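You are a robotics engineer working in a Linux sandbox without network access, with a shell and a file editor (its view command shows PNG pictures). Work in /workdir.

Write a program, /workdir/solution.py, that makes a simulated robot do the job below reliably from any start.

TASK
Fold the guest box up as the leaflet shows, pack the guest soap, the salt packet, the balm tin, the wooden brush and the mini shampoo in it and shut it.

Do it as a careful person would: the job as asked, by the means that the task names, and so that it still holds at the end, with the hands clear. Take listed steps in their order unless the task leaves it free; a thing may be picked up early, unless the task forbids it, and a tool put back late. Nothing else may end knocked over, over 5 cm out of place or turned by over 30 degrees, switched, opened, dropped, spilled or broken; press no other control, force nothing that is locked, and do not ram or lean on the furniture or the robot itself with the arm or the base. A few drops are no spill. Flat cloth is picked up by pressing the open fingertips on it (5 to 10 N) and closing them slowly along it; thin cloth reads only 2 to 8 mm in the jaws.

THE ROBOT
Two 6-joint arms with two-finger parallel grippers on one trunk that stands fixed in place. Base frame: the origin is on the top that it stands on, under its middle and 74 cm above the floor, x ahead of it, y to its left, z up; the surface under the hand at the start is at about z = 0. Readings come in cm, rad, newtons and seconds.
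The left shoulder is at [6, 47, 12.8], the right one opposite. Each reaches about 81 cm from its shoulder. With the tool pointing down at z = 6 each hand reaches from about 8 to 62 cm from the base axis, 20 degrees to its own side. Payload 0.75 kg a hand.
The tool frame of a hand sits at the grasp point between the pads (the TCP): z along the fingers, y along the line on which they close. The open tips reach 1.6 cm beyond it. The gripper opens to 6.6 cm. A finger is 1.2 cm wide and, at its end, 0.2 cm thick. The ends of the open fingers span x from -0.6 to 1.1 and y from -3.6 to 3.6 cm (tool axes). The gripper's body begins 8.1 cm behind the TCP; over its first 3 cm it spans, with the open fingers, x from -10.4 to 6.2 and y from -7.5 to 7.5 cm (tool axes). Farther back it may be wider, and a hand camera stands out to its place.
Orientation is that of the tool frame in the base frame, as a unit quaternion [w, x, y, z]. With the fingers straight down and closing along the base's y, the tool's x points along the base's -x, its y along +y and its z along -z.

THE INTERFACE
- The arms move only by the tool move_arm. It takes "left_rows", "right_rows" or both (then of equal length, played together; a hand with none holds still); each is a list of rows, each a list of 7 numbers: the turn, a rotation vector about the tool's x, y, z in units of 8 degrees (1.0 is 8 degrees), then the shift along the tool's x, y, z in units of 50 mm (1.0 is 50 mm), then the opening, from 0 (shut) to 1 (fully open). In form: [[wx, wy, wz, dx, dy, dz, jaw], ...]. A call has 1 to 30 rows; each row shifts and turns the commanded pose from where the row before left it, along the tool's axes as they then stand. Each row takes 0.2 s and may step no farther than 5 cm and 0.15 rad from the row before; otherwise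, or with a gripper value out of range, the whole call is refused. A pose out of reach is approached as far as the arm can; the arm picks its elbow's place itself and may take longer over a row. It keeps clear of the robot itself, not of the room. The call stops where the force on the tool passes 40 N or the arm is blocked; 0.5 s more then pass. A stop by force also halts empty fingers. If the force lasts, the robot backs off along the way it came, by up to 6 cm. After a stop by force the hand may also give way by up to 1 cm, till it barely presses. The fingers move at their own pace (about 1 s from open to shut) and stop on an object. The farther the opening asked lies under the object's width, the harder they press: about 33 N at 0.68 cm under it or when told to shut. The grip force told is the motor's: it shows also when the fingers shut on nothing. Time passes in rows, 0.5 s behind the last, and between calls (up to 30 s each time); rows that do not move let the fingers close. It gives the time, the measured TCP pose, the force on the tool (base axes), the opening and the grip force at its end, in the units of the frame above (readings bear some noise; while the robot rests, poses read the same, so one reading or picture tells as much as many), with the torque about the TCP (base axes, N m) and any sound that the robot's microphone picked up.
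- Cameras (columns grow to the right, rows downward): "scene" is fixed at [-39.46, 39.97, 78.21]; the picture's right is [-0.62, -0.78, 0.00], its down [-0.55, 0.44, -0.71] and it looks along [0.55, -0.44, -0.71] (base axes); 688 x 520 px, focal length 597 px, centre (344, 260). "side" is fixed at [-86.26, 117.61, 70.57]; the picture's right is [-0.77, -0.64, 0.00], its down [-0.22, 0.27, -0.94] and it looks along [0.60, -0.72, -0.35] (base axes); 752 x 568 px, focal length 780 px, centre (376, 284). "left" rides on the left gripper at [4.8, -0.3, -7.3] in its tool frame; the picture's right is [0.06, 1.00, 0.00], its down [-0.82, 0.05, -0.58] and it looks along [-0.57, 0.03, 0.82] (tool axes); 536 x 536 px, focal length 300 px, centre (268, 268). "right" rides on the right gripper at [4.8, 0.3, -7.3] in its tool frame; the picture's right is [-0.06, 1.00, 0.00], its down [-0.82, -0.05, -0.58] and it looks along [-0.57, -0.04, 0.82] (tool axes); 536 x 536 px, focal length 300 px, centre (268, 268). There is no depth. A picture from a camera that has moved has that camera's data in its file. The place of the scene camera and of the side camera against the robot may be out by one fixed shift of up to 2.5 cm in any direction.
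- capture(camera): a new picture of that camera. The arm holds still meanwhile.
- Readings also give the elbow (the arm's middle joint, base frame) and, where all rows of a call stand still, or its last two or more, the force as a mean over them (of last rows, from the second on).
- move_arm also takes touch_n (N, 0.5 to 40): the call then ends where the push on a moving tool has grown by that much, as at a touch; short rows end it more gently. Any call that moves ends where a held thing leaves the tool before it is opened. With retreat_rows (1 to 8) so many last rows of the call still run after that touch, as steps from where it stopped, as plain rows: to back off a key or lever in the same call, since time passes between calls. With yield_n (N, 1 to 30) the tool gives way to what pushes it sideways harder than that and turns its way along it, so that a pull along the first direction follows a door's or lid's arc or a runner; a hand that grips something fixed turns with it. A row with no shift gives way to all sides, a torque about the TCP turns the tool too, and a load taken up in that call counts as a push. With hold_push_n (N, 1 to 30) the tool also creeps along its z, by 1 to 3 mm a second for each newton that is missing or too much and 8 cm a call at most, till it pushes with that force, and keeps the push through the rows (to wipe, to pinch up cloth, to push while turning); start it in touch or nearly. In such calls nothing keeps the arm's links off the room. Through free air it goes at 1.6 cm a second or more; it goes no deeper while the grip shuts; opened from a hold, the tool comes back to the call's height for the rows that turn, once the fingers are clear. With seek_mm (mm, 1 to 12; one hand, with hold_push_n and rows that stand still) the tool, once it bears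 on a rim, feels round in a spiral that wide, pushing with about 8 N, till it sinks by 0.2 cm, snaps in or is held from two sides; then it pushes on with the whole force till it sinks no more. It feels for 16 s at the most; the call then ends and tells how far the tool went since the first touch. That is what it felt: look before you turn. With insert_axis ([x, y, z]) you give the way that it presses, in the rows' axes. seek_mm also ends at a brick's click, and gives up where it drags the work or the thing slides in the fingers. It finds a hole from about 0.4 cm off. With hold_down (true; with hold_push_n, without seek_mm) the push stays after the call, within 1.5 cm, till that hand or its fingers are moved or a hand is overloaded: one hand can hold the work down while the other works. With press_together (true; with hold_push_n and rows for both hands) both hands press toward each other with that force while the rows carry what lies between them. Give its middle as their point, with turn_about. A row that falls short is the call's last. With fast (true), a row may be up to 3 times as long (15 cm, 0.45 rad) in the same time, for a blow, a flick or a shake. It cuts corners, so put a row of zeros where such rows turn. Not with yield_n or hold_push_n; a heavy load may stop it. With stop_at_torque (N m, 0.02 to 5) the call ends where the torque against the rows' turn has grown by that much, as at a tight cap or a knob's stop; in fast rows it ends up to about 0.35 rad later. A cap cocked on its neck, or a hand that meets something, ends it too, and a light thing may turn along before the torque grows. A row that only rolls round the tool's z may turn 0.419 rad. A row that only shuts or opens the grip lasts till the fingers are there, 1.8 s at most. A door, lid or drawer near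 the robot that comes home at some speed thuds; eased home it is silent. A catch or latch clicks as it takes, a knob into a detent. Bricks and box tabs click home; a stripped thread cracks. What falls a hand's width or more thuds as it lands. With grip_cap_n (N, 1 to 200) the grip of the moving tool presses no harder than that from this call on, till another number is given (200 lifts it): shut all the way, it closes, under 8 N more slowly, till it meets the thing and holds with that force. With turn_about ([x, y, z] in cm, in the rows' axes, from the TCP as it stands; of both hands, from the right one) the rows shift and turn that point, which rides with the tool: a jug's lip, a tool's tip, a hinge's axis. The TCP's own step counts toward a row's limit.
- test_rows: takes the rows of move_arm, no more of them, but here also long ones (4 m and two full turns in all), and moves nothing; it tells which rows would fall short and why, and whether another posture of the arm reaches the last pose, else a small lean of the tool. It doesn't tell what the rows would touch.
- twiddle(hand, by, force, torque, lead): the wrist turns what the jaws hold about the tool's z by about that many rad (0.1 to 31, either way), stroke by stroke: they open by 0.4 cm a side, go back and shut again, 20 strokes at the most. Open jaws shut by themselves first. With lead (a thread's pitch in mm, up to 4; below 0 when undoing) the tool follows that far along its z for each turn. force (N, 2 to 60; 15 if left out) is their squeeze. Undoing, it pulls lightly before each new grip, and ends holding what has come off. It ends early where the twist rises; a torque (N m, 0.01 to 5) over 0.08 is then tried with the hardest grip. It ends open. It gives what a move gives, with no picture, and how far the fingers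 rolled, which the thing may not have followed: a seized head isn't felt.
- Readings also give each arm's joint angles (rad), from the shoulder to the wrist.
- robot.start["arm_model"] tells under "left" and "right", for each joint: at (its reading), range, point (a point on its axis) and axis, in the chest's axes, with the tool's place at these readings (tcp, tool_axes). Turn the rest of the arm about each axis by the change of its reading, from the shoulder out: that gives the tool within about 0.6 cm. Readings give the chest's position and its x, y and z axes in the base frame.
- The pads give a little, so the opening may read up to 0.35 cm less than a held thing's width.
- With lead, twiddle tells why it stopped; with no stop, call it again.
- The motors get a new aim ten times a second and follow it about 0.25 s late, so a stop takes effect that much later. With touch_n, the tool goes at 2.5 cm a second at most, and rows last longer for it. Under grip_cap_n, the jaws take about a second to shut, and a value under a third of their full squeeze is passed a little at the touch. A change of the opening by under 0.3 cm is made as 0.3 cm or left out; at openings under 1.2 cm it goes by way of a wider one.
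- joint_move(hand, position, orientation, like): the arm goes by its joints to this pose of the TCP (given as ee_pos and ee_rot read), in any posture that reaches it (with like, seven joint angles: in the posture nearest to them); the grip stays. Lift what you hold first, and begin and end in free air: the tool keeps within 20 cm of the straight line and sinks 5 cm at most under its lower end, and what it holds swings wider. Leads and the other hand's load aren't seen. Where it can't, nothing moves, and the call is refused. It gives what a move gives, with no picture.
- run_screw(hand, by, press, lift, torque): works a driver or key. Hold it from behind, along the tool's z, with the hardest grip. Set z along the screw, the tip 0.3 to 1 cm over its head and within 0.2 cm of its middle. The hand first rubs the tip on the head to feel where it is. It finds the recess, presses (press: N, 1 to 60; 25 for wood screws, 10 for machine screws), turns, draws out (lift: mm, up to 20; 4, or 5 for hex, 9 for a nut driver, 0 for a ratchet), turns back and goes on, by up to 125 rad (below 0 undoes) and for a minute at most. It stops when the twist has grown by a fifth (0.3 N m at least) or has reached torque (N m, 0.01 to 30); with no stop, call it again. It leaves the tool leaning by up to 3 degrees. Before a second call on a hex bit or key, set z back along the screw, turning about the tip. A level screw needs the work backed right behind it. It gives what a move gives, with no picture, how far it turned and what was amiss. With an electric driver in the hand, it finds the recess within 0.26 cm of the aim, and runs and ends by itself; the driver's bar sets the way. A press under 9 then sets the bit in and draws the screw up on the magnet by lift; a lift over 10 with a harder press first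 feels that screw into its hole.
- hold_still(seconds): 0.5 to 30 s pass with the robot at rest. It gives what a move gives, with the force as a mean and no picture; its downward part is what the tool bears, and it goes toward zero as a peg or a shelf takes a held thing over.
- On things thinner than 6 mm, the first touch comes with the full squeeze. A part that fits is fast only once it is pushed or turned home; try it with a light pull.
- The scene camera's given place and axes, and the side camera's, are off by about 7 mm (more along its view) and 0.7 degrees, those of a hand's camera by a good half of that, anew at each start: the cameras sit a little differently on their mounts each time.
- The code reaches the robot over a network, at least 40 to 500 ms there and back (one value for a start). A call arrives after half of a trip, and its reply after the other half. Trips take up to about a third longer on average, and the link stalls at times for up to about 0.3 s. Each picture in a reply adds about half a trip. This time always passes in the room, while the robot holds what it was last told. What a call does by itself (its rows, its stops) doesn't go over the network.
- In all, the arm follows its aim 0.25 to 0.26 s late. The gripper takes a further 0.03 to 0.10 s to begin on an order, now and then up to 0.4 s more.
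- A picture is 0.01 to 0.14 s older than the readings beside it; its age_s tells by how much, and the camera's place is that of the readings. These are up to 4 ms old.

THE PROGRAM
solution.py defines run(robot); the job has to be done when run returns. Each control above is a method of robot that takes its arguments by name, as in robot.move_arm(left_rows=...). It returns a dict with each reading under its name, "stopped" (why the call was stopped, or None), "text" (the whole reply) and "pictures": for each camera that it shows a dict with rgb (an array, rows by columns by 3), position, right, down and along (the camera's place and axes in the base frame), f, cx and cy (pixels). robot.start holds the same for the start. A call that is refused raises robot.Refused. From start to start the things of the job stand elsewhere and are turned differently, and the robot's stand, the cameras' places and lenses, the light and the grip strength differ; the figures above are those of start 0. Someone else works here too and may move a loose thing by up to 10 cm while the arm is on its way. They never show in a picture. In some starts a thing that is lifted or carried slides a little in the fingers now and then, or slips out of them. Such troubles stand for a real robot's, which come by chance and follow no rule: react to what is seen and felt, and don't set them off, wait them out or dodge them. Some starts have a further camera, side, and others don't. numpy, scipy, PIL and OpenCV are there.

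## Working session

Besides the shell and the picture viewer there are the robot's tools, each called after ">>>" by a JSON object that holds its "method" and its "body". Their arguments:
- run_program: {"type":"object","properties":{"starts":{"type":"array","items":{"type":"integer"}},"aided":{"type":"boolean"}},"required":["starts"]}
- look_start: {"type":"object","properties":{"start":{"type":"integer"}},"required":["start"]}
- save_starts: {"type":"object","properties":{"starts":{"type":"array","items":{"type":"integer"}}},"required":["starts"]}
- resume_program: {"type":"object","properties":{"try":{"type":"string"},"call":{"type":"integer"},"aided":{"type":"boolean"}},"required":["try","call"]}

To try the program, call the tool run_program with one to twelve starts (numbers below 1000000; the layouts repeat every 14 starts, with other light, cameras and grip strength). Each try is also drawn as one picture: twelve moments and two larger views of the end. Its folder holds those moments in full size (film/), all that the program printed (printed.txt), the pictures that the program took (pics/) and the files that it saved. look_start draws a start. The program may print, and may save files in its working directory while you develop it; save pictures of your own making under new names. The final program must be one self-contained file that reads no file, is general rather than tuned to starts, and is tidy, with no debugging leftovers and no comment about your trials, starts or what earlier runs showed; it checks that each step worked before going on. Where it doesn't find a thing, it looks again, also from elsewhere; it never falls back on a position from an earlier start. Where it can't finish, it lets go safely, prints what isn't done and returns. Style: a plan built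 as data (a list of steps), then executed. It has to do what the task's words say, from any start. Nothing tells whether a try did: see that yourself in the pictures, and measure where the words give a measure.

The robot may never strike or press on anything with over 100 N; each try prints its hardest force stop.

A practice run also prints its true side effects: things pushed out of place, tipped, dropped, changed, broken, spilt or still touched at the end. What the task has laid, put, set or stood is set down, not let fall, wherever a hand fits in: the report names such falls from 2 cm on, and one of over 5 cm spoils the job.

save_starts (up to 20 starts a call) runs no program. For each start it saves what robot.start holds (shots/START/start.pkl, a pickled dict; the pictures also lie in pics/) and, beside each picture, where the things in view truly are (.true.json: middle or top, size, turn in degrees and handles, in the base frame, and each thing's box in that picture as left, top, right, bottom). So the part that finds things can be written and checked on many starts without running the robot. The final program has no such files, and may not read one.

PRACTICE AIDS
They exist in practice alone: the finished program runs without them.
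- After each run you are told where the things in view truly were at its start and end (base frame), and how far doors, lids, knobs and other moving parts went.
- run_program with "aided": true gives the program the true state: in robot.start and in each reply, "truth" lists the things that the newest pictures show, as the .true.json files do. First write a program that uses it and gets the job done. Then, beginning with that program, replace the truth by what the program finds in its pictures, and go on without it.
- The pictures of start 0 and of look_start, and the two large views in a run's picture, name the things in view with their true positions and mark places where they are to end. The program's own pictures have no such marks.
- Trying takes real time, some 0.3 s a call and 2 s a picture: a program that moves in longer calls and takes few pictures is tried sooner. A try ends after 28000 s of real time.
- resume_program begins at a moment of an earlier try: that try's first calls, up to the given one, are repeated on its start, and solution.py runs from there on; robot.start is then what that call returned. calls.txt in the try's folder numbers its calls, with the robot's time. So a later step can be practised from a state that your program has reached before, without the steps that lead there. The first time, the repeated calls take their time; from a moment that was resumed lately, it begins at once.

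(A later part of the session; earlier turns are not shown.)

>>> {"method": "run_program", "body": {"starts": [1,3,4,6,10,11], "aided": true}}

```text
start 1: the program ran to its end; ended at 377 s after 129 calls; force stops 0; side effects: none; picture: runs/092_start1/film.png
truly, at the start (base frame, cm): guest box middle [18.8, -30.7, 0.2], turned 170.0 degrees; guest soap middle [33.1, -52.6, 1.1], turned 125.0 degrees; guest box inside top [18.8, -30.9, 0.3], turned 170.0 degrees; salt packet middle [14.8, 25.1, 1.1], turned 39.0 degrees; balm tin middle [47.2, -42.8, 1.0], turned 15.0 degrees; wooden brush middle [24.3, 2.1, 1.1], turned -104.0 degrees; mini shampoo middle [20.7, 12.3, 1.1], turned -44.0 degrees; pocket tissue pack middle [54.0, 37.0, 5.3], turned -98.0 degrees; guest box left back ear middle [28.9, -44.4, 0.2], turned to 0.0 degrees (shut 90.0, open 0.0); guest box left side middle [30.9, -32.8, 0.2], turned to 0.0 degrees (shut 90.0, open 0.0); guest box back wall middle [16.8, -42.3, 0.2], turned to -0.0 degrees (shut 90.0, open 0.0); guest box left lid wing middle [25.9, -55.8, 0.2], turned to 0.0 degrees (shut 90.0, open 0.0); guest box left front ear middle [32.9, -21.2, 0.2], turned to -0.0 degrees (shut 90.0, open 0.0); bath salts jar middle [55.0, -54.0, 5.5], turned -90.0 degrees; guest box lid middle [14.8, -53.5, 0.2], turned to 0.0 degrees (shut 90.0, open 0.0); guest box front wall middle [20.8, -19.0, 0.2], turned to -0.0 degrees (shut 90.0, open 0.0)
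truly, at the end (base frame, cm): guest box middle [5.3, -19.8, 0.2], turned 9.0 degrees; guest soap middle [33.1, -52.6, 1.1], turned 125.0 degrees; guest box inside top [5.3, -19.6, 0.3], turned 9.0 degrees; salt packet middle [14.8, 25.1, 1.1], turned 39.0 degrees; balm tin middle [47.2, -42.8, 1.0], turned 15.0 degrees; wooden brush middle [24.3, 2.1, 1.1], turned -104.0 degrees; mini shampoo middle [20.7, 12.3, 1.1], turned -44.0 degrees; guest box left side middle [-6.8, -21.6, 0.7], turned to 11.1 degrees (shut 90.0, open 0.0); guest box left front ear middle [-5.1, -33.2, 0.7], turned to 0.5 degrees (shut 90.0, open 0.0); guest box left back ear middle [-8.6, -9.9, 0.7], turned to 0.2 degrees (shut 90.0, open 0.0); guest box front wall middle [7.0, -31.5, 0.2], turned to 0.2 degrees (shut 90.0, open 0.0); guest box back wall middle [3.5, -8.1, 0.2], turned to -0.0 degrees (shut 90.0, open 0.0); guest box wall top middle [7.5, -34.4, 0.2], turned to -0.2 degrees (shut 90.0, open 0.0); guest box inner wall middle [7.9, -37.3, 0.2], turned to -0.2 degrees (shut 90.0, open 0.0); guest box right side middle [15.0, -18.3, 2.8], turned to 87.3 degrees (shut 90.0, open 0.0); guest box left lid wing middle [-9.4, 1.8, 0.2], turned to 0.6 degrees (shut 90.0, open 0.0)
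truly, parts that move: guest box left back ear turns from 90 (shut) to 0 (open) degrees: 0 at the start, 0 to 0.2 on the way, 0.2 at the end; guest box left side turns from 90 (shut) to 0 (open) degrees: 0 at the start, 0 to 11.1 on the way, 11.1 at the end; guest box back wall turns from 90 (shut) to 0 (open) degrees: -0 at the start, -0.2 to 0.2 on the way, -0 at the end; guest box left lid wing turns from 90 (shut) to 0 (open) degrees: 0 at the start, 0 to 0.6 on the way, 0.6 at the end; guest box left front ear turns from 90 (shut) to 0 (open) degrees: -0 at the start, -0 to 0.5 on the way, 0.5 at the end; guest box lid turns from 90 (shut) to 0 (open) degrees: 0 at the start, -0.2 to 0 on the way, -0 at the end; guest box front wall turns from 90 (shut) to 0 (open) degrees: -0 at the start, -0 to 0.6 on the way, 0.2 at the end; guest box right side turns from 90 (shut) to 0 (open) degrees: 0 at the start, 0 to 148.4 on the way, 87.3 at the end

start 3: the program ran to its end; ended at 254 s after 90 calls; force stops 1, the hardest at 40 N; side effects: guest box is still touched; picture: runs/092_start3/film.png
truly, at the start (base frame, cm): guest box middle [13.0, -17.2, 0.2], turned 10.0 degrees; guest soap middle [29.5, -39.2, 1.1], turned -18.0 degrees; guest box inside top [13.0, -17.0, 0.3], turned 10.0 degrees; salt packet middle [21.0, 25.8, 1.1], turned -44.0 degrees; balm tin middle [28.0, -47.7, 1.0], turned -97.0 degrees; wooden brush middle [9.6, 29.0, 1.1], turned -165.0 degrees; mini shampoo middle [20.7, 35.8, 1.1], turned -94.0 degrees; guest box leaflet middle [42.9, -9.6, 13.3], turned -96.0 degrees; guest box right back ear middle [23.1, -3.4, 0.2], turned to 0.0 degrees (shut 90.0, open 0.0); guest box right lid wing middle [20.0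, 7.9, 0.2], turned to 0.0 degrees (shut 90.0, open 0.0); guest box right side middle [25.1, -15.0, 0.2], turned to 0.0 degrees (shut 90.0, open 0.0); guest box back wall middle [10.9, -5.5, 0.2], turned to -0.0 degrees (shut 90.0, open 0.0); guest box lid middle [8.9, 5.6, 0.2], turned to 0.0 degrees (shut 90.0, open 0.0); guest box right front ear middle [27.2, -26.6, 0.2], turned to -0.0 degrees (shut 90.0, open 0.0); bath salts jar middle [55.0, -54.0, 5.5], turned -90.0 degrees; guest box lid flap middle [7.0, 16.3, 0.2], turned to 0.0 degrees (shut 90.0, open 0.0)
truly, at the end (base frame, cm): guest box middle [3.7, -20.0, 0.2], turned 7.0 degrees; guest soap middle [29.5, -39.2, 1.1], turned -18.0 degrees; guest box inside top [3.7, -19.8, 0.3], turned 7.0 degrees; salt packet middle [21.0, 25.8, 1.1], turned -44.0 degrees; balm tin middle [28.0, -47.7, 1.0], turned -97.0 degrees; wooden brush middle [9.6, 29.0, 1.1], turned -165.0 degrees; mini shampoo middle [20.7, 35.8, 1.1], turned -94.0 degrees; guest box right side middle [15.9, -18.5, 0.7], turned to 11.1 degrees (shut 90.0, open 0.0); guest box right back ear middle [14.5, -6.9, 0.7], turned to 0.4 degrees (shut 90.0, open 0.0); guest box right front ear middle [17.3, -30.2, 0.7], turned to 0.2 degrees (shut 90.0, open 0.0); guest box back wall middle [2.3, -8.3, 0.2], turned to 0.0 degrees (shut 90.0, open 0.0); guest box front wall middle [5.1, -31.7, 0.2], turned to 0.2 degrees (shut 90.0, open 0.0); guest box wall top middle [5.5, -34.7, 0.2], turned to -0.0 degrees (shut 90.0, open 0.0); guest box left side middle [-6.4, -21.2, 2.8], turned to 78.2 degrees (shut 90.0, open 0.0); guest box inner wall middle [5.8, -37.6, 0.2], turned to -0.0 degrees (shut 90.0, open 0.0); guest box right lid wing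 middle [12.1, 4.7, 0.2], turned to 0.6 degrees (shut 90.0, open 0.0)
truly, parts that move: guest box right back ear turns from 90 (shut) to 0 (open) degrees: 0 at the start, 0 to 0.4 on the way, 0.4 at the end; guest box right lid wing turns from 90 (shut) to 0 (open) degrees: 0 at the start, 0 to 0.6 on the way, 0.6 at the end; guest box right side turns from 90 (shut) to 0 (open) degrees: 0 at the start, 0 to 11.1 on the way, 11.1 at the end; guest box back wall turns from 90 (shut) to 0 (open) degrees: -0 at the start, -0 to 0.1 on the way, 0 at the end; guest box lid turns from 90 (shut) to 0 (open) degrees: 0 at the start, 0 to 0 on the way, 0 at the end; guest box right front ear turns from 90 (shut) to 0 (open) degrees: -0 at the start, -0 to 0.2 on the way, 0.2 at the end; guest box lid flap turns from 90 (shut) to 0 (open) degrees: 0 at the start, 0 to 0 on the way, 0 at the end; guest box inner wall turns from 90 (shut) to 0 (open) degrees: -0 at the start, -0 to -0 on the way, -0 at the end

start 4: the program ran to its end; ended at 295 s after 99 calls; force stops 1, the hardest at 40 N; side effects: none; picture: runs/092_start4/film.png
truly, at the start (base frame, cm): guest box middle [8.0, -21.7, 0.2], turned 10.0 degrees; guest soap middle [28.4, -49.2, 1.1], turned 11.0 degrees; guest box inside top [7.9, -21.5, 0.3], turned 10.0 degrees; salt packet middle [53.1, 20.9, 1.1], turned -86.0 degrees; balm tin middle [41.5, -51.1, 1.0], turned -32.0 degrees; wooden brush middle [12.7, 21.6, 1.1], turned 126.0 degrees; mini shampoo middle [32.8, 18.1, 1.1], turned 170.0 degrees; pocket tissue pack middle [54.0, 37.0, 5.3], turned -98.0 degrees; guest box right front ear middle [22.2, -31.0, 0.2], turned to -0.0 degrees (shut 90.0, open 0.0); bath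 salts jar middle [55.0, -54.0, 5.5], turned -90.0 degrees; guest box inner wall middle [11.2, -39.2, 0.2], turned to -0.0 degrees (shut 90.0, open 0.0); guest box wall top middle [10.6, -36.3, 0.2], turned to -0.0 degrees (shut 90.0, open 0.0); guest box front wall middle [10.1, -33.3, 0.2], turned to -0.0 degrees (shut 90.0, open 0.0); bubble bath bottle middle [56.0, -64.0, 11.5], turned -104.0 degrees; guest box leaflet middle [40.3, -11.9, 13.3], turned -87.0 degrees; guest box right side middle [20.1, -19.5, 0.2], turned to 0.0 degrees (shut 90.0, open 0.0)
truly, at the end (base frame, cm): guest box middle [1.8, -20.6, 0.2], turned 5.0 degrees; guest soap middle [28.4, -49.2, 1.1], turned 11.0 degrees; guest box inside top [1.7, -20.4, 0.3], turned 5.0 degrees; salt packet middle [53.1, 20.9, 1.1], turned -86.0 degrees; balm tin middle [41.5, -51.1, 1.0], turned -32.0 degrees; wooden brush middle [12.7, 21.6, 1.1], turned 126.0 degrees; mini shampoo middle [32.8, 18.1, 1.1], turned 170.0 degrees; guest box right side middle [13.9, -19.5, 1.1], turned to 20.0 degrees (shut 90.0, open 0.0); guest box right back ear middle [12.8, -7.8, 1.1], turned to 0.1 degrees (shut 90.0, open 0.0); guest box right front ear middle [14.9, -31.2, 1.1], turned to 0.1 degrees (shut 90.0, open 0.0); guest box back wall middle [0.7, -8.8, 0.2], turned to 0.2 degrees (shut 90.0, open 0.0); guest box front wall middle [2.8, -32.4, 0.2], turned to 0.5 degrees (shut 90.0, open 0.0); guest box wall top middle [3.0, -35.3, 0.2], turned to -0.0 degrees (shut 90.0, open 0.0); guest box left side middle [-8.4, -21.5, 2.8], turned to 77.3 degrees (shut 90.0, open 0.0); guest box inner wall middle [3.3, -38.3, 0.2], turned to -0.0 degrees (shut 90.0, open 0.0); guest box right lid wing middle [11.0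, 3.8, 0.2], turned to 0.5 degrees (shut 90.0, open 0.0)
truly, parts that move: guest box right front ear turns from 90 (shut) to 0 (open) degrees: -0 at the start, -0 to 0.1 on the way, 0.1 at the end; guest box inner wall turns from 90 (shut) to 0 (open) degrees: -0 at the start, -0 to -0 on the way, -0 at the end; guest box wall top turns from 90 (shut) to 0 (open) degrees: -0 at the start, -0 to -0 on the way, -0 at the end; guest box front wall turns from 90 (shut) to 0 (open) degrees: -0 at the start, -0 to 0.5 on the way, 0.5 at the end; guest box right side turns from 90 (shut) to 0 (open) degrees: 0 at the start, 0 to 20 on the way, 20 at the end; guest box left front ear turns from 90 (shut) to 0 (open) degrees: -0 at the start, -0.1 to 0.1 on the way, -0.1 at the end; guest box left side turns from 90 (shut) to 0 (open) degrees: 0 at the start, 0 to 133.9 on the way, 77.3 at the end; guest box back wall turns from 90 (shut) to 0 (open) degrees: -0 at the start, -0.1 to 0.4 on the way, 0.2 at the end

start 6: the program ran to its end; ended at 565 s after 170 calls; force stops 1, the hardest at 44 N; side effects: none; picture: runs/092_start6/film.png
truly, at the start (base frame, cm): guest box middle [7.6, -16.8, 0.2], turned -6.0 degrees; guest soap middle [40.8, -51.9, 1.1], turned -1.0 degrees; guest box inside top [7.6, -16.7, 0.3], turned -6.0 degrees; salt packet middle [30.5, 15.5, 1.1], turned -49.0 degrees; balm tin middle [24.2, -42.0, 1.0], turned 105.0 degrees; wooden brush middle [28.4, 35.1, 1.1], turned 58.0 degrees; mini shampoo middle [17.0, 32.0, 1.1], turned -127.0 degrees; guest box leaflet middle [45.9, -4.0, 13.3], turned -89.0 degrees; guest box right lid wing middle [21.3, 5.3, 0.2], turned to 0.0 degrees (shut 90.0, open 0.0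); guest box right back ear middle [21.1, -6.4, 0.2], turned to 0.0 degrees (shut 90.0, open 0.0); guest box lid middle [10.0, 6.2, 0.2], turned to 0.0 degrees (shut 90.0, open 0.0); guest box right side middle [19.9, -18.1, 0.2], turned to 0.0 degrees (shut 90.0, open 0.0); guest box back wall middle [8.9, -5.1, 0.2], turned to -0.0 degrees (shut 90.0, open 0.0); bath salts jar middle [55.0, -54.0, 5.5], turned -90.0 degrees; guest box lid flap middle [11.2, 17.0, 0.2], turned to 0.0 degrees (shut 90.0, open 0.0); guest box right front ear middle [18.6, -29.8, 0.2], turned to -0.0 degrees (shut 90.0, open 0.0)
truly, at the end (base frame, cm): guest box middle [14.2, -17.0, 0.2], turned 13.0 degrees; guest soap middle [40.8, -51.9, 1.1], turned -1.0 degrees; guest box inside top [14.1, -16.8, 0.3], turned 13.0 degrees; salt packet middle [30.5, 15.5, 1.1], turned -49.0 degrees; balm tin middle [24.2, -42.0, 1.0], turned 105.0 degrees; wooden brush middle [28.4, 35.1, 1.1], turned 58.0 degrees; mini shampoo middle [17.0, 32.0, 1.1], turned -127.0 degrees; guest box inner wall middle [18.3, -34.3, 0.2], turned to 0.0 degrees (shut 90.0, open 0.0); guest box wall top middle [17.6, -31.4, 0.2], turned to 0.0 degrees (shut 90.0, open 0.0); guest box back wall middle [11.5, -5.5, 0.2], turned to 0.1 degrees (shut 90.0, open 0.0); guest box front wall middle [16.9, -28.5, 0.2], turned to 0.3 degrees (shut 90.0, open 0.0); guest box left back ear middle [5.5, -10.1, 2.9], turned to 91.7 degrees (shut 90.0, open 0.0); guest box right back ear middle [18.9, -6.8, 3.0], turned to 90.0 degrees (shut 90.0, open 0.0); guest box left side middle [4.7, -19.2, 2.8], turned to 87.9 degrees (shut 90.0, open 0.0); guest box right side middle [23.8, -14.7, 2.8], turned to 86.0 degrees (shut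 90.0, open 0.0); guest box right front ear middle [23.0, -24.0, 3.0], turned to 89.5 degrees (shut 90.0, open 0.0)
truly, parts that move: guest box right lid wing turns from 90 (shut) to 0 (open) degrees: 0 at the start, 0 to 1 on the way, 0.8 at the end; guest box right back ear turns from 90 (shut) to 0 (open) degrees: 0 at the start, -23.3 to 152.6 on the way, 90 at the end; guest box lid turns from 90 (shut) to 0 (open) degrees: 0 at the start, -0.5 to 0.1 on the way, -0 at the end; guest box right side turns from 90 (shut) to 0 (open) degrees: 0 at the start, 0 to 146.3 on the way, 86 at the end; guest box back wall turns from 90 (shut) to 0 (open) degrees: -0 at the start, -2.7 to 0.2 on the way, 0.1 at the end; guest box lid flap turns from 90 (shut) to 0 (open) degrees: 0 at the start, -0.1 to 1.4 on the way, 0 at the end; guest box right front ear turns from 90 (shut) to 0 (open) degrees: -0 at the start, -23.1 to 151.9 on the way, 89.5 at the end; guest box front wall turns from 90 (shut) to 0 (open) degrees: -0 at the start, -0 to 1 on the way, 0.3 at the end

start 10: the program ran to its end; ended at 527 s after 173 calls; force stops 0; side effects: guest box is still touched; guest box inner is still touched; picture: runs/092_start10/film.png
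truly, at the start (base frame, cm): guest box middle [5.6, -17.5, 0.2], turned -6.0 degrees; guest soap middle [30.8, -55.2, 1.1], turned -41.0 degrees; guest box inside top [5.6, -17.3, 0.3], turned -6.0 degrees; salt packet middle [25.9, 19.2, 1.1], turned -172.0 degrees; balm tin middle [31.1, -41.9, 1.0], turned -118.0 degrees; wooden brush middle [12.1, 26.1, 1.1], turned 29.0 degrees; mini shampoo middle [32.6, 28.1, 1.1], turned 141.0 degrees; pocket tissue pack middle [54.0, 37.0, 5.3], turned -98.0 degrees; guest box right front ear middle [16.6, -30.5, 0.2], turned to -0.0 degrees (shut 90.0, open 0.0); guest box leaflet middle [39.3, -14.6, 13.3], turned -81.0 degrees; guest box right side middle [17.8, -18.8, 0.2], turned to 0.0 degrees (shut 90.0, open 0.0); guest box inner wall middle [3.8, -35.1, 0.2], turned to -0.0 degrees (shut 90.0, open 0.0); guest box wall top middle [4.1, -32.2, 0.2], turned to -0.0 degrees (shut 90.0, open 0.0); guest box front wall middle [4.4, -29.2, 0.2], turned to -0.0 degrees (shut 90.0, open 0.0); bath salts jar middle [55.0, -54.0, 5.5], turned -90.0 degrees; guest box right back ear middle [19.1, -7.1, 0.2], turned to 0.0 degrees (shut 90.0, open 0.0)
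truly, at the end (base frame, cm): guest box middle [14.1, -17.1, 0.1], turned 12.0 degrees; guest soap middle [30.8, -55.2, 1.1], turned -41.0 degrees; guest box inside top [14.0, -16.9, 0.3], turned 12.0 degrees; salt packet middle [25.9, 19.2, 1.1], turned -172.0 degrees; balm tin middle [31.1, -41.9, 1.0], turned -118.0 degrees; wooden brush middle [12.1, 26.1, 1.1], turned 29.0 degrees; mini shampoo middle [32.6, 28.1, 1.1], turned 141.0 degrees; guest box inner wall middle [17.5, -33.5, 3.7], turned to 19.1 degrees (shut 90.0, open 0.0); guest box wall top middle [17.1, -31.4, 1.8], turned to 9.1 degrees (shut 90.0, open 0.0); guest box back wall middle [11.6, -5.5, 0.2], turned to 0.1 degrees (shut 90.0, open 0.0); guest box front wall middle [16.5, -28.6, 0.9], turned to 15.9 degrees (shut 90.0, open 0.0); guest box left back ear middle [5.6, -9.9, 2.9], turned to 90.3 degrees (shut 90.0, open 0.0); guest box right back ear middle [19.0, -7.1, 3.0], turned to 90.5 degrees (shut 90.0, open 0.0); guest box left side middle [4.5, -19.1, 2.8], turned to 87.8 degrees (shut 90.0, open 0.0); guest box right front ear middle [22.6, -24.4, 3.0], turned to 88.7 degrees (shut 90.0, open 0.0); guest box right side middle [23.7, -15.1, 2.8], turned to 86.3 degrees (shut 90.0, open 0.0)
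truly, parts that move: guest box right front ear turns from 90 (shut) to 0 (open) degrees: -0 at the start, -25.7 to 150.9 on the way, 88.7 at the end; guest box right side turns from 90 (shut) to 0 (open) degrees: 0 at the start, 0 to 147.3 on the way, 86.3 at the end; guest box inner wall turns from 90 (shut) to 0 (open) degrees: -0 at the start, -0 to 28.8 on the way, 19.1 at the end; guest box wall top turns from 90 (shut) to 0 (open) degrees: -0 at the start, -0.1 to 15.3 on the way, 9.1 at the end; guest box front wall turns from 90 (shut) to 0 (open) degrees: -0 at the start, -0.1 to 15.9 on the way, 15.9 at the end; guest box right back ear turns from 90 (shut) to 0 (open) degrees: 0 at the start, -26 to 153.8 on the way, 90.5 at the end; guest box lid flap turns from 90 (shut) to 0 (open) degrees: 0 at the start, -0.1 to 1.2 on the way, 0 at the end; guest box back wall turns from 90 (shut) to 0 (open) degrees: -0 at the start, -2.3 to 0.3 on the way, 0.1 at the end

start 11: the program ran to its end; ended at 574 s after 187 calls; force stops 1, the hardest at 49 N; side effects: guest box is still touched; picture: runs/092_start11/film.png
truly, at the start (base frame, cm): guest box middle [5.6, -18.9, 0.2], turned -25.0 degrees; guest soap middle [42.2, -35.2, 1.1], turned -104.0 degrees; guest box inside top [5.7, -18.7, 0.3], turned -25.0 degrees; salt packet middle [14.6, 26.1, 1.1], turned -5.0 degrees; balm tin middle [27.4, -44.6, 1.0], turned 50.0 degrees; wooden brush middle [1.8, 30.5, 1.1], turned -98.0 degrees; mini shampoo middle [39.2, 26.7, 1.1], turned 140.0 degrees; guest box right lid wing middle [25.9, -2.5, 0.2], turned to 0.0 degrees (shut 90.0, open 0.0); guest box leaflet middle [47.9, -3.1, 13.3], turned -92.0 degrees; guest box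 right back ear middle [21.8, -13.5, 0.2], turned to 0.0 degrees (shut 90.0, open 0.0); guest box lid middle [15.5, 2.0, 0.2], turned to 0.0 degrees (shut 90.0, open 0.0); guest box lid flap middle [20.2, 11.8, 0.2], turned to 0.0 degrees (shut 90.0, open 0.0); guest box back wall middle [10.7, -8.2, 0.2], turned to -0.0 degrees (shut 90.0, open 0.0); guest box left lid wing middle [5.5, 7.2, 0.2], turned to 0.0 degrees (shut 90.0, open 0.0); guest box right side middle [16.8, -24.1, 0.2], turned to 0.0 degrees (shut 90.0, open 0.0); guest box left back ear middle [-0.5, -3.0, 0.2], turned to 0.0 degrees (shut 90.0, open 0.0)
truly, at the end (base frame, cm): guest box middle [13.4, -17.2, 0.2], turned 13.0 degrees; guest soap middle [42.2, -35.2, 1.1], turned -104.0 degrees; guest box inside top [13.4, -17.0, 0.3], turned 13.0 degrees; salt packet middle [14.6, 26.1, 1.1], turned -5.0 degrees; balm tin middle [27.4, -44.6, 1.0], turned 50.0 degrees; wooden brush middle [1.8, 30.5, 1.1], turned -98.0 degrees; mini shampoo middle [39.2, 26.7, 1.1], turned 140.0 degrees; guest box inner wall middle [17.6, -34.4, 0.2], turned to -0.0 degrees (shut 90.0, open 0.0); guest box wall top middle [16.9, -31.6, 0.2], turned to 0.1 degrees (shut 90.0, open 0.0); guest box back wall middle [10.7, -5.7, 0.2], turned to 0.1 degrees (shut 90.0, open 0.0); guest box left back ear middle [4.7, -10.2, 2.9], turned to 90.0 degrees (shut 90.0, open 0.0); guest box front wall middle [16.2, -28.7, 0.2], turned to 0.3 degrees (shut 90.0, open 0.0); guest box right back ear middle [18.0, -7.0, 2.9], turned to 89.4 degrees (shut 90.0, open 0.0); guest box left side middle [3.9, -19.4, 2.8], turned to 88.1 degrees (shut 90.0, open 0.0); guest box right side middle [22.9, -14.9, 2.8], turned to 87.7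 degrees (shut 90.0, open 0.0); guest box right front ear middle [22.1, -24.2, 2.9], turned to 88.8 degrees (shut 90.0, open 0.0)
truly, parts that move: guest box right lid wing turns from 90 (shut) to 0 (open) degrees: 0 at the start, 0 to 0.5 on the way, 0.4 at the end; guest box right back ear turns from 90 (shut) to 0 (open) degrees: 0 at the start, -29.8 to 152 on the way, 89.4 at the end; guest box lid turns from 90 (shut) to 0 (open) degrees: 0 at the start, -0.2 to 0.1 on the way, -0.1 at the end; guest box lid flap turns from 90 (shut) to 0 (open) degrees: 0 at the start, -0.1 to 0.9 on the way, -0 at the end; guest box back wall turns from 90 (shut) to 0 (open) degrees: -0 at the start, -1.8 to 0.2 on the way, 0.1 at the end; guest box left lid wing turns from 90 (shut) to 0 (open) degrees: 0 at the start, 0 to 0.1 on the way, 0.1 at the end; guest box right side turns from 90 (shut) to 0 (open) degrees: 0 at the start, 0 to 148.7 on the way, 87.7 at the end; guest box left back ear turns from 90 (shut) to 0 (open) degrees: 0 at the start, -28 to 153 on the way, 90 at the end
```

```bash
/workdir/dev/lg 6 'FAIL|!!|prise|stand 1|ear 1|^30|^28|Error|line'
```

```text
runs/092_start1/
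   stand 156 d 0.02 -0.09 0.24 LS+3 RBE+12 RFE+11 | 3.8 -20.3 7.5 RBE=-12 RFE=-11 RS=88
FAIL 9 stand the left wall up #129 the right hand missed the card | 5.3 -19.8 8.6 
runs/092_start3/
   !! #90 ['stopped in row 9 (right hand): the force on the tool passed its limit at 40 N (the readings are from after the stop); the commanded pose is now the measured one']
FAIL 7 start the other side wall #90 the right arm was stopped | 3.7 -20.0 6.9 
runs/092_start4/
   prise d -0.00 -0.07 0.03 RS-6 | 2.6 -20.4 5.8 
   !! #99 ['stopped in row 11 (right hand): the force on the tool passed its limit at 40 N (the readings are from after the stop); the commanded pose is now the measured one']
FAIL 7 start the other side wall #99 the right arm was stopped | 1.8 -20.6 4.9 
runs/092_start6/
   prise d -0.03 -0.10 0.01 RS-12 | 1.5 -20.3 3.8 
   stand 156 d 0.10 -0.18 0.04 RBE+8 RFE+8 | -1.6 -20.3 0.3 RBE=-8 RFE=-8 RS=86
   stand 156 d 0.09 -0.12 -0.20 LBE+12 LFE+12 RBE+8 RFE+8 | -0.8 -19.9 2.3 LBE=-12 LFE=-12 LS=88
   ear 156 d 0.06 -0.01 0.41 RFE+8 | -0.8 -19.9 2.1 RBE=90
   ear 156 d 0.24 -0.01 -0.38 LFE+12 | -1.2 -19.8 1.8 LBE=92
   ear 150 d 0.13 -0.08 0.07 LS-2 | -1.5 -19.8 0.9 LFE=88
   ear 150 d 0.07 -0.01 -0.24 RFE+2 | -1.4 -19.7 1.1 RFE=90
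   !! #170 ['stopped in row 9 (right hand): the force on the tool passed its limit at 44 N (the readings are from after the stop); the commanded pose is now the measured one']
FAIL 18 raise the front wall #170 the right arm was stopped | 14.2 -17.0 13.2 
runs/092_start10/
   prise d 0.07 -0.26 -0.31 RS-10 | 2.7 -20.4 4.1 
   stand 156 d 0.08 -0.24 -0.30 RBE+10 RFE+10 | 0.3 -20.1 0.0 RBE=-10 RFE=-10 RS=86
   stand 156 d 0.06 -0.15 0.16 LBE+12 LFE+12 RBE+10 RFE+10 RS+2 | 1.4 -19.8 1.2 LBE=-12 LFE=-12 LS=88
   ear 156 d 0.04 -0.13 0.22 RFE+10 | 1.6 -19.8 1.7 RBE=91
   ear 156 d 0.10 -0.07 -0.32 LFE+12 | 1.7 -19.8 1.7 LBE=90
   ear 150 d 0.07 -0.11 -0.33 LFE+2 | 1.4 -19.8 1.2 LFE=88
   ear 150 d 0.05 -0.19 -0.40 RFE+3 | 1.7 -19.8 1.7 RFE=89
   !! #173 ["right hand out of reach, approached as far as the arm can: row 1 (row 1: the arm would meet the robot's body; short by 0.4 cm and 0.0 rad)"]
FAIL 18 raise the front wall #173 the right arm was stopped | 14.1 -17.1 11.9 
runs/092_start11/
   prise d -0.03 -0.01 -0.14 LS+2 RS-7 | 1.6 -20.4 4.4 
   stand 156 d -0.12 -0.22 -0.10 LS+3 RBE+10 RFE+10 | -1.0 -20.2 0.9 LS=77 RBE=-10 RFE=-10 RS=86
   stand 157.17508926672485 d -0.12 0.03 -0.17 LS+3 RBE+13 RFE+13 | -2.2 -20.1 -0.8 RBE=-13 RFE=-13 RS=88
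   stand 156 d 0.05 -0.01 -0.10 LBE+3 LFE+3 RBE+13 RFE+13 | -0.9 -20.0 -0.2 LBE=-3 LFE=-3 LS=85
   stand 159.12573910937982 d 0.08 -0.08 0.22 LBE+11 LFE+11 RBE+13 RFE+13 | 0.7 -19.7 1.1 LBE=-11 LFE=-11 LS=88
   ear 156 d -0.04 -0.10 0.44 LBE+11 RFE+13 | 1.3 -19.8 2.0 RBE=90
   ear 156 d 0.08 0.07 -0.11 LFE+11 | 1.2 -19.9 2.1 LBE=90
   ear 150 d 0.08 -0.05 -0.48  | 1.1 -19.8 2.1 LFE=89
   ear 150 d 0.03 -0.05 0.00  | 1.4 -19.9 2.1 RFE=89
   !! #187 ['stopped in row 6 (right hand): the force on the tool passed its limit at 49 N (the readings are from after the stop); the commanded pose is now the measured one']
FAIL 18 raise the front wall #187 the right arm was stopped | 13.4 -17.2 13.5 
```

```bash
cd /workdir && wc -l src/*.py dev/* && cat src/a_kin.py src/b_motion.py
```

```text
  161 src/a_kin.py
  235 src/b_motion.py
   79 src/c_model.py
  247 src/d_vision.py
   56 src/e_job.py
  424 src/f_steps.py
   41 src/g_plan.py
    2 dev/boxposes.npy
   37 dev/closing.py
   37 dev/closing_ok.py
   98 dev/dbg.py
    3 dev/env.py
   45 dev/errmodel.py
   37 dev/errmodel2.py
   26 dev/fitdead.py
   11 dev/fitkp.py
   26 dev/geo.py
   27 dev/layouts.py
    3 dev/lg
   38 dev/lib0.py
  115 dev/lib1.py
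   11 dev/mk
    2 dev/mk.sh
   16 dev/mont.py
   25 dev/off.py
   12 dev/over.py
   14 dev/plot.py
   15 dev/rect.py
   18 dev/refine_outline.py
   79 dev/vis0.py
 1940 total
import re
from functools import cache
from itertools import permutations, product

import cv2
import numpy as np
from scipy.ndimage import map_coordinates
from scipy.optimize import least_squares
from scipy.spatial.distance import cdist
from scipy.spatial.transform import Rotation

# Lengths are in cm. Angles are in degrees, except joint angles and rotation vectors.

HANDS = ("left", "right")


# ---------------------------------------------------------------- geometry

def vec(*values):
    return np.array(values, float)


def unit(v):
    v = np.asarray(v, float)
    return v / np.linalg.norm(v)


def sin(angle):
    return np.sin(np.radians(angle))


def cos(angle):
    return np.cos(np.radians(angle))


def wrap(angle, period=360.0):
    return (angle + period / 2) % period - period / 2


def heading(v):
    return np.degrees(np.arctan2(v[1], v[0]))


def from_rotvec(v):
    return cv2.Rodrigues(np.asarray(v, float))[0]


def to_rotvec(matrix):
    return Rotation.from_matrix(matrix).as_rotvec()


def turn(axis, angle):
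    return from_rotvec(unit(axis) * np.radians(angle))


X, Y, Z = np.eye(3)


class Pose:
    """A rigid transform: a place p and a matrix of axes R."""

    def __init__(self, p=(0, 0, 0), R=np.eye(3)):
        self.p, self.R = np.array(p, float), R

    def __matmul__(self, other):
        if isinstance(other, Pose):
            return Pose(self.p + self.R @ other.p, self.R @ other.R)
        return np.asarray(other, float) @ self.R.T + self.p

    def inverse(self):
        return Pose(-self.R.T @ self.p, self.R.T)

    def shifted(self, shift):
        return Pose(self.p + shift, self.R)

    def toward(self, other, share):
        spin = from_rotvec(to_rotvec(self.R.T @ other.R) * share)
        return Pose(self.p + (other.p - self.p) * share, self.R @ spin)


def on_table(x, y, yaw):
    return Pose((x, y, 0), turn(Z, yaw))


def hinged(point, axis, angle):
    R = turn(axis, angle)
    return Pose(point - R @ point, R)


def axes(along, camera_side):
    """Tool axes with the fingers pointing along one direction and the camera on a given side."""
    z = unit(along)
    y = unit(np.cross(z, camera_side))
    return np.column_stack([np.cross(y, z), y, z])


# ---------------------------------------------------------------- arm kinematics

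SHOULDER = {"left": vec(6, 47, 12.82), "right": vec(6, -47, 12.82)}
UPPER_ARM, FOREARM = vec(5.955, 0, 30), 30.0
TIP = vec(0.35, 0, 1.6)                 # the middle between the fingertips, from the TCP
WRIST = vec(0, 0, -20) - TIP            # the wrist's centre, from that middle
FLANGE = np.column_stack([-Z, Y, X])
JOINT_LOW = vec(-3.0, -1.8, 0.25, -3.0, 0.2, -3.0)
JOINT_HIGH = vec(3.04, 1.2, 3.08, 3.0, 2.17, 3.0)


def arm_chain(hand, q):
    """The elbow's place and the fingertip pose at these joint angles."""
    waist = from_rotvec(Z * q[0])
    elbow = SHOULDER[hand] + waist @ from_rotvec(Y * q[1]) @ UPPER_ARM
    fore = waist @ from_rotvec(Y * (q[1] + q[2] - np.pi / 2))
    R = fore @ from_rotvec(X * q[3]) @ from_rotvec(Y * q[4]) @ from_rotvec(X * q[5]) @ FLANGE
    return elbow, Pose(elbow + fore[:, 0] * FOREARM - R @ WRIST, R)


def forward(hand, q):
    return arm_chain(hand, q)[1]


def inverse(hand, pose):
    """Joint angles for a fingertip pose; out of reach, those of the stretched arm."""
    w = pose @ WRIST - SHOULDER[hand]
    upper = np.linalg.norm(UPPER_ARM)
    reach = np.clip(np.linalg.norm(w), 2, upper + FOREARM - 1e-6)
    lift = np.arccos((upper ** 2 + reach ** 2 - FOREARM ** 2) / (2 * upper * reach))
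    bend = np.arccos((reach ** 2 - upper ** 2 - FOREARM ** 2) / (2 * upper * FOREARM))
    rise = np.arctan2(w[2], np.hypot(w[0], w[1])) + lift
    waist = np.arctan2(w[1], w[0])
    shoulder = np.arctan2(UPPER_ARM[2], UPPER_ARM[0]) - rise
    M = (from_rotvec(Z * waist) @ from_rotvec(Y * (bend - rise))).T @ pose.R @ FLANGE.T
    return vec(waist, shoulder, np.pi / 2 - shoulder - rise + bend, np.arctan2(M[1, 0], -M[2, 0]),
               np.arccos(np.clip(M[0, 0], -1, 1)), np.arctan2(M[0, 1], M[0, 2]))


MOUNT = {"left": Pose((4.8, -0.3, -7.3) - TIP, from_rotvec((-0.490, -0.462, 1.459))),
         "right": Pose((4.8, 0.3, -7.3) - TIP, from_rotvec((-0.469, -0.498, 1.574)))}
ERROR_SPREAD = np.r_[np.radians([0.8, 0.6, 0.8, 3, 3, 3]), [0.7, 0.7, 0.5], np.radians([0.3] * 3),
                     [0.7] * 3, np.radians([0.25] * 3)]


class Calibration:
    """How an arm differs from its readings: joint offsets, its base's place, its camera's mount."""

    def __init__(self, hand, values=np.zeros(18)):
        self.hand, self.values = hand, values
        self.offsets = values[:6]
        tilt = from_rotvec(values[9:12])
        self.base = Pose(SHOULDER[hand] - tilt @ SHOULDER[hand] + values[6:9], tilt)
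        self.mount = Pose(MOUNT[hand].p + values[12:15], from_rotvec(values[15:]) @ MOUNT[hand].R)

    def pose(self, q):
        return self.base @ forward(self.hand, q + self.offsets)

    def joints(self, pose):
        return inverse(self.hand, self.base.inverse() @ pose) - self.offsets

    def camera(self, q):
        return self.pose(q) @ self.mount


# ---------------------------------------------------------------- motion

class Failure(Exception):
    """A step did not work."""


FULL_GAP = 6.59
JAW_STEP = 0.31                         # the least change of the opening that the gripper makes directly
JOINT_STIFFNESS = vec(150, 225, 280, 75, 200, 10) * 100     # N cm per rad
WAIT = ()


class Load:
    """A force that the hand is to exert, at a point given in the fingertip frame."""

    def __init__(self, force=(0, 0, 0), point=(0, 0, 0)):
        self.force, self.point = vec(*force), vec(*point)

    def deflection(self, hand, q):
        here = forward(hand, q) @ self.point
        levers = np.array([forward(hand, q + 1e-5 * e) @ self.point - here for e in np.eye(6)]) / 1e-5
        return levers @ self.force / JOINT_STIFFNESS


UNLOAD = Load()


def slack(hand, q, loaded):
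    """How far each joint sags under the arm's weight, and how far its friction holds it back."""
    lever = np.linalg.norm((forward(hand, q) @ (0.8 * WRIST) - SHOULDER[hand])[:2])
    return (np.radians([0, 0.027 * lever, 0.33, 0, 0, 0]),
            np.radians([0.11, 0.4 if loaded else 0.025 * lever, 0.48, 0.17, 0.32, 0.1]))


def rows_along(aims):
    """The rows that lead from each aim (a TCP pose and a jaw opening) to the next."""
    steps = [(a.inverse() @ b, jaw) for (a, _), (b, jaw) in zip(aims, aims[1:])]
    return [np.r_[np.degrees(to_rotvec(step.R)) / 8, step.p / 5, np.clip(jaw / FULL_GAP, 0, 1)].tolist()
            for step, jaw in steps]


def rows_between(a, b, pace, spin=0.115):
    travel = max(np.linalg.norm(a.p - b.p), np.linalg.norm(a @ -TIP - b @ -TIP))
    return max(1, int(np.ceil(max(travel / pace, np.linalg.norm(to_rotvec(a.R.T @ b.R)) / spin))))


# Spheres (x, y, z, radius) that stand for a hand, in its fingertip frame, and for the robot's fixed parts.
HAND_SHAPE = np.array([(0, 2.5, -1, 1.3), (0, -2.5, -1, 1.3), (0, 3, -5, 2.5), (0, -3, -5, 2.5), (0, 6, -10, 2.3),
                       (0, -6, -10, 2.3), (4.2, 0, -9, 2.3), (-8.5, 0, -13.7, 3.4), (0, 0, -14, 4), (*WRIST, 4)])
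ROBOT_SHAPE = np.vstack([np.linspace((0, 0, 0, 5), (0, 0, 10, 4), 4), np.linspace((0, 0, 10, 3), (-16, 0, 58, 3), 17),
                         *(np.linspace((6, y, 0, 9.5), (6, y, 13, 9.5), 3) for y in (47, -47)),
                         *((-7, y, 3, 8) for y in (47, -47))])


def arm_shape(hand, q):
    elbow, pose = arm_chain(hand, q)
    return np.vstack([np.c_[pose @ HAND_SHAPE[:, :3], HAND_SHAPE[:, 3]], np.linspace((*(pose @ WRIST), 4), (*elbow, 4), 7)])


def joint_travel(a, b):
    return np.linalg.norm((a - b) * (3, 3, 2, 1, 1, 1))


def distance(a, b):
    return (cdist(a[:, :3], b[:, :3]) - a[:, 3:] - b[:, 3]).min()


class Arm:
    def __init__(self, hand, reply):
        self.hand = hand
        self.model = Calibration(hand)
        self.read(reply)
        self.jaw = self.gap
        self.resume()

    def read(self, reply):
        w, x, y, z = reply[self.hand + "_ee_rot"]
        tcp = Pose(reply[self.hand + "_ee_pos"], Rotation.from_quat([x, y, z, w]).as_matrix())
        self.q = inverse(self.hand, tcp @ Pose(TIP))
        self.gap = reply[self.hand + "_finger_gap"]
        self.force = vec(*reply[self.hand + "_contact_force"])

    def resume(self):
        """Take the measured posture as the commanded one, as the robot does after a stop."""
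        self.sent, self.wanted, self.trend, self.load = self.q, self.q, np.zeros(6), UNLOAD

    @property
    def pose(self):
        return self.model.pose(self.q)

    @property
    def goal(self):
        return self.model.pose(self.wanted)

    @property
    def aim(self):
        return forward(self.hand, self.sent) @ Pose(-TIP)

    def reaches(self, pose, margin=0.0):
        q = self.model.joints(pose)
        return bool(np.all(q > JOINT_LOW + margin) and np.all(q < JOINT_HIGH - margin))

    def aims_to(self, q, jaw, load):
        """The aims that lead to q. Each joint is sent on by what sag, friction and the load take away."""
        sag, friction = slack(self.hand, q, load is not UNLOAD)
        if load is not self.load and q is self.wanted:
            self.trend = np.zeros(6)
        self.trend = np.clip(self.trend + (q - self.wanted) / np.radians(0.1), -1, 1)
        before = self.aim
        self.wanted, self.load = q, load
        if abs(jaw - self.jaw) > JAW_STEP:
            self.jaw = jaw if jaw > 2 * JAW_STEP else 0.0
        self.sent = q - sag + friction * self.trend + load.deflection(self.hand, q)
        shares = np.linspace(0, 1, rows_between(before, self.aim, 4.8, 0.145) + 1)[1:]
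        return [(before.toward(self.aim, share), self.jaw) for share in shares]

    def track(self, way, pace):
        """A way lists poses, jaw openings, loads, or tuples of these. Gives (joints, jaw, load) for each row."""
        pose, q, jaw, load, track = self.goal, self.wanted, self.jaw, self.load, []
        for station in way:
            postures = [q]
            for part in station if isinstance(station, tuple) else (station,):
                if isinstance(part, Load):
                    load = part
                elif isinstance(part, Pose):
                    between = [pose.toward(part, s) for s in np.linspace(0, 1, rows_between(pose, part, pace) + 1)[1:]]
                    if not all(map(self.reaches, between)):
                        raise Failure(f"the {self.hand} hand cannot reach {part.p.round(1)} {self.model.joints(part).round(2)}")
                    pose, postures = part, [self.model.joints(p) for p in between]
                else:
                    jaw = part
            track += [(posture, jaw, load) for posture in postures]
            q = postures[-1]
        return track


class Arms:
    """Both arms, moved by true fingertip poses."""

    def __init__(self, robot):
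        self.robot = robot
        self.arm = {hand: Arm(hand, robot.start) for hand in HANDS}
        self.reply = robot.start
        self.obstacles = {"robot": ROBOT_SHAPE}

    def __getitem__(self, hand):
        return self.arm[hand]

    def note(self, reply):
        self.reply = reply
        for arm in self.arm.values():
            arm.read(reply)

    def anchor(self, hand, aim=None):
        """Rows are relative; this fixes the commanded pose that they start from."""
        aim = aim or self.arm[hand].aim
        x, y, z, w = Rotation.from_matrix(aim.R).as_quat().tolist()
        self.note(self.robot.joint_move(hand=hand, position=aim.p.tolist(), orientation=[w, x, y, z]))

    def clearance(self, hand, q):
        other = next(arm for arm in self.arm.values() if arm.hand != hand)
        return distance(arm_shape(hand, q), np.vstack([arm_shape(other.hand, other.q), *self.obstacles.values()]))

    def free(self, hand, pose, room=1.0):
        arm = self.arm[hand]
        return arm.reaches(pose, 0.03) and self.clearance(hand, arm.model.joints(pose)) > room

    def nearest(self, hand, poses):
        """Of the poses that the hand is free to take, the one that it comes to soonest."""
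        arm, poses = self.arm[hand], [pose for pose in poses if self.free(hand, pose)]
        if not poses:
            raise Failure(f"the {hand} hand has no room")
        return min(poses, key=lambda pose: joint_travel(arm.model.joints(pose), arm.wanted))

    def route(self, hand, pose):
        """A way through free air to the pose, made of stretches that are straight in the joints."""
        arm = self.arm[hand]
        ends = [arm.wanted, arm.model.joints(pose)]
        lane = np.arctan2(-SHOULDER[hand][1], 10)
        stops = ends + [
            np.r_[waist, inverse(hand, Pose(SHOULDER[hand] + spot, axes(-Z, -X)))[1:5], end[5]]
            for waist in (ends[0][0], ends[1][0], lane) for spot in ((27, 0, 4), (42, 0, 2), (24, 0, 20)) for end in ends]
        room = [min(2.0, self.clearance(hand, q)) for q in ends] + [2.0] * len(stops)
        lowest = min(9, *(forward(hand, q).p[2] for q in ends)) - 0.5

        def travel(chain):
            return sum(joint_travel(stops[a], stops[b]) + 0.1 for a, b in zip(chain, chain[1:]))

        @cache
        def free(a, b):
            shares = np.linspace(0, 1, 3 + int(8 * travel((a, b))))
            return all(self.clearance(hand, q) > min(room[a], room[b]) - 0.3 and forward(hand, q).p[2] > lowest
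                       for q in stops[a] + np.outer(shares, stops[b] - stops[a]))

        chains = sorted(((0, *via, 1) for count in range(3) for via in permutations(range(2, len(stops)), count)), key=travel)
        chain = next((chain for chain in chains if all(map(free, chain, chain[1:]))), None)
        if chain is None or not arm.reaches(pose):
            raise Failure(f"the {hand} hand has no free way to {pose.p.round(1)}")
        fine = [arm.model.pose(q) for a, b in zip(chain, chain[1:]) for q in np.linspace(stops[a], stops[b], 150)]
        way = [fine[0]]
        for here, ahead in zip(fine[1:], fine[2:]):
            if rows_between(way[-1], ahead, 3.0) > 1:
                way.append(here)
        return way[1:] + [pose]

    def rest(self, seconds):
        self.note(self.robot.hold_still(seconds=seconds))

    def move(self, ways, pace=3.0, **options):
        """Play the hands' ways together. Returns whether they ran to their ends."""
        tracks = {hand: self.arm[hand].track(way, pace) for hand, way in ways.items()}
        aims = {hand: [(self.arm[hand].aim, self.arm[hand].jaw)] for hand in ways}
        for hand, track in tracks.items():
            aims[hand] += [aim for state in track for aim in self.arm[hand].aims_to(*state)]
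        length = max(map(len, aims.values()))
        for own in aims.values():
            own += own[-1:] * (length - len(own))
        done = 0
        while done < length - 1:
            rows = {hand + "_rows": rows_along(own[done:done + 31]) for hand, own in aims.items()}
            self.note(self.robot.move_arm(**rows, **options))
            let_go = re.search(r"row (\d+).*held thing left", self.reply["text"])
            if let_go:
                done += int(let_go.group(1))
                for hand, own in aims.items():
                    self.anchor(hand, own[done][0])
            elif self.reply["stopped"] or "out of reach" in self.reply["text"]:
                for hand in ways:
                    self.arm[hand].resume()
                return False
            else:
                done += 30
        return True
```

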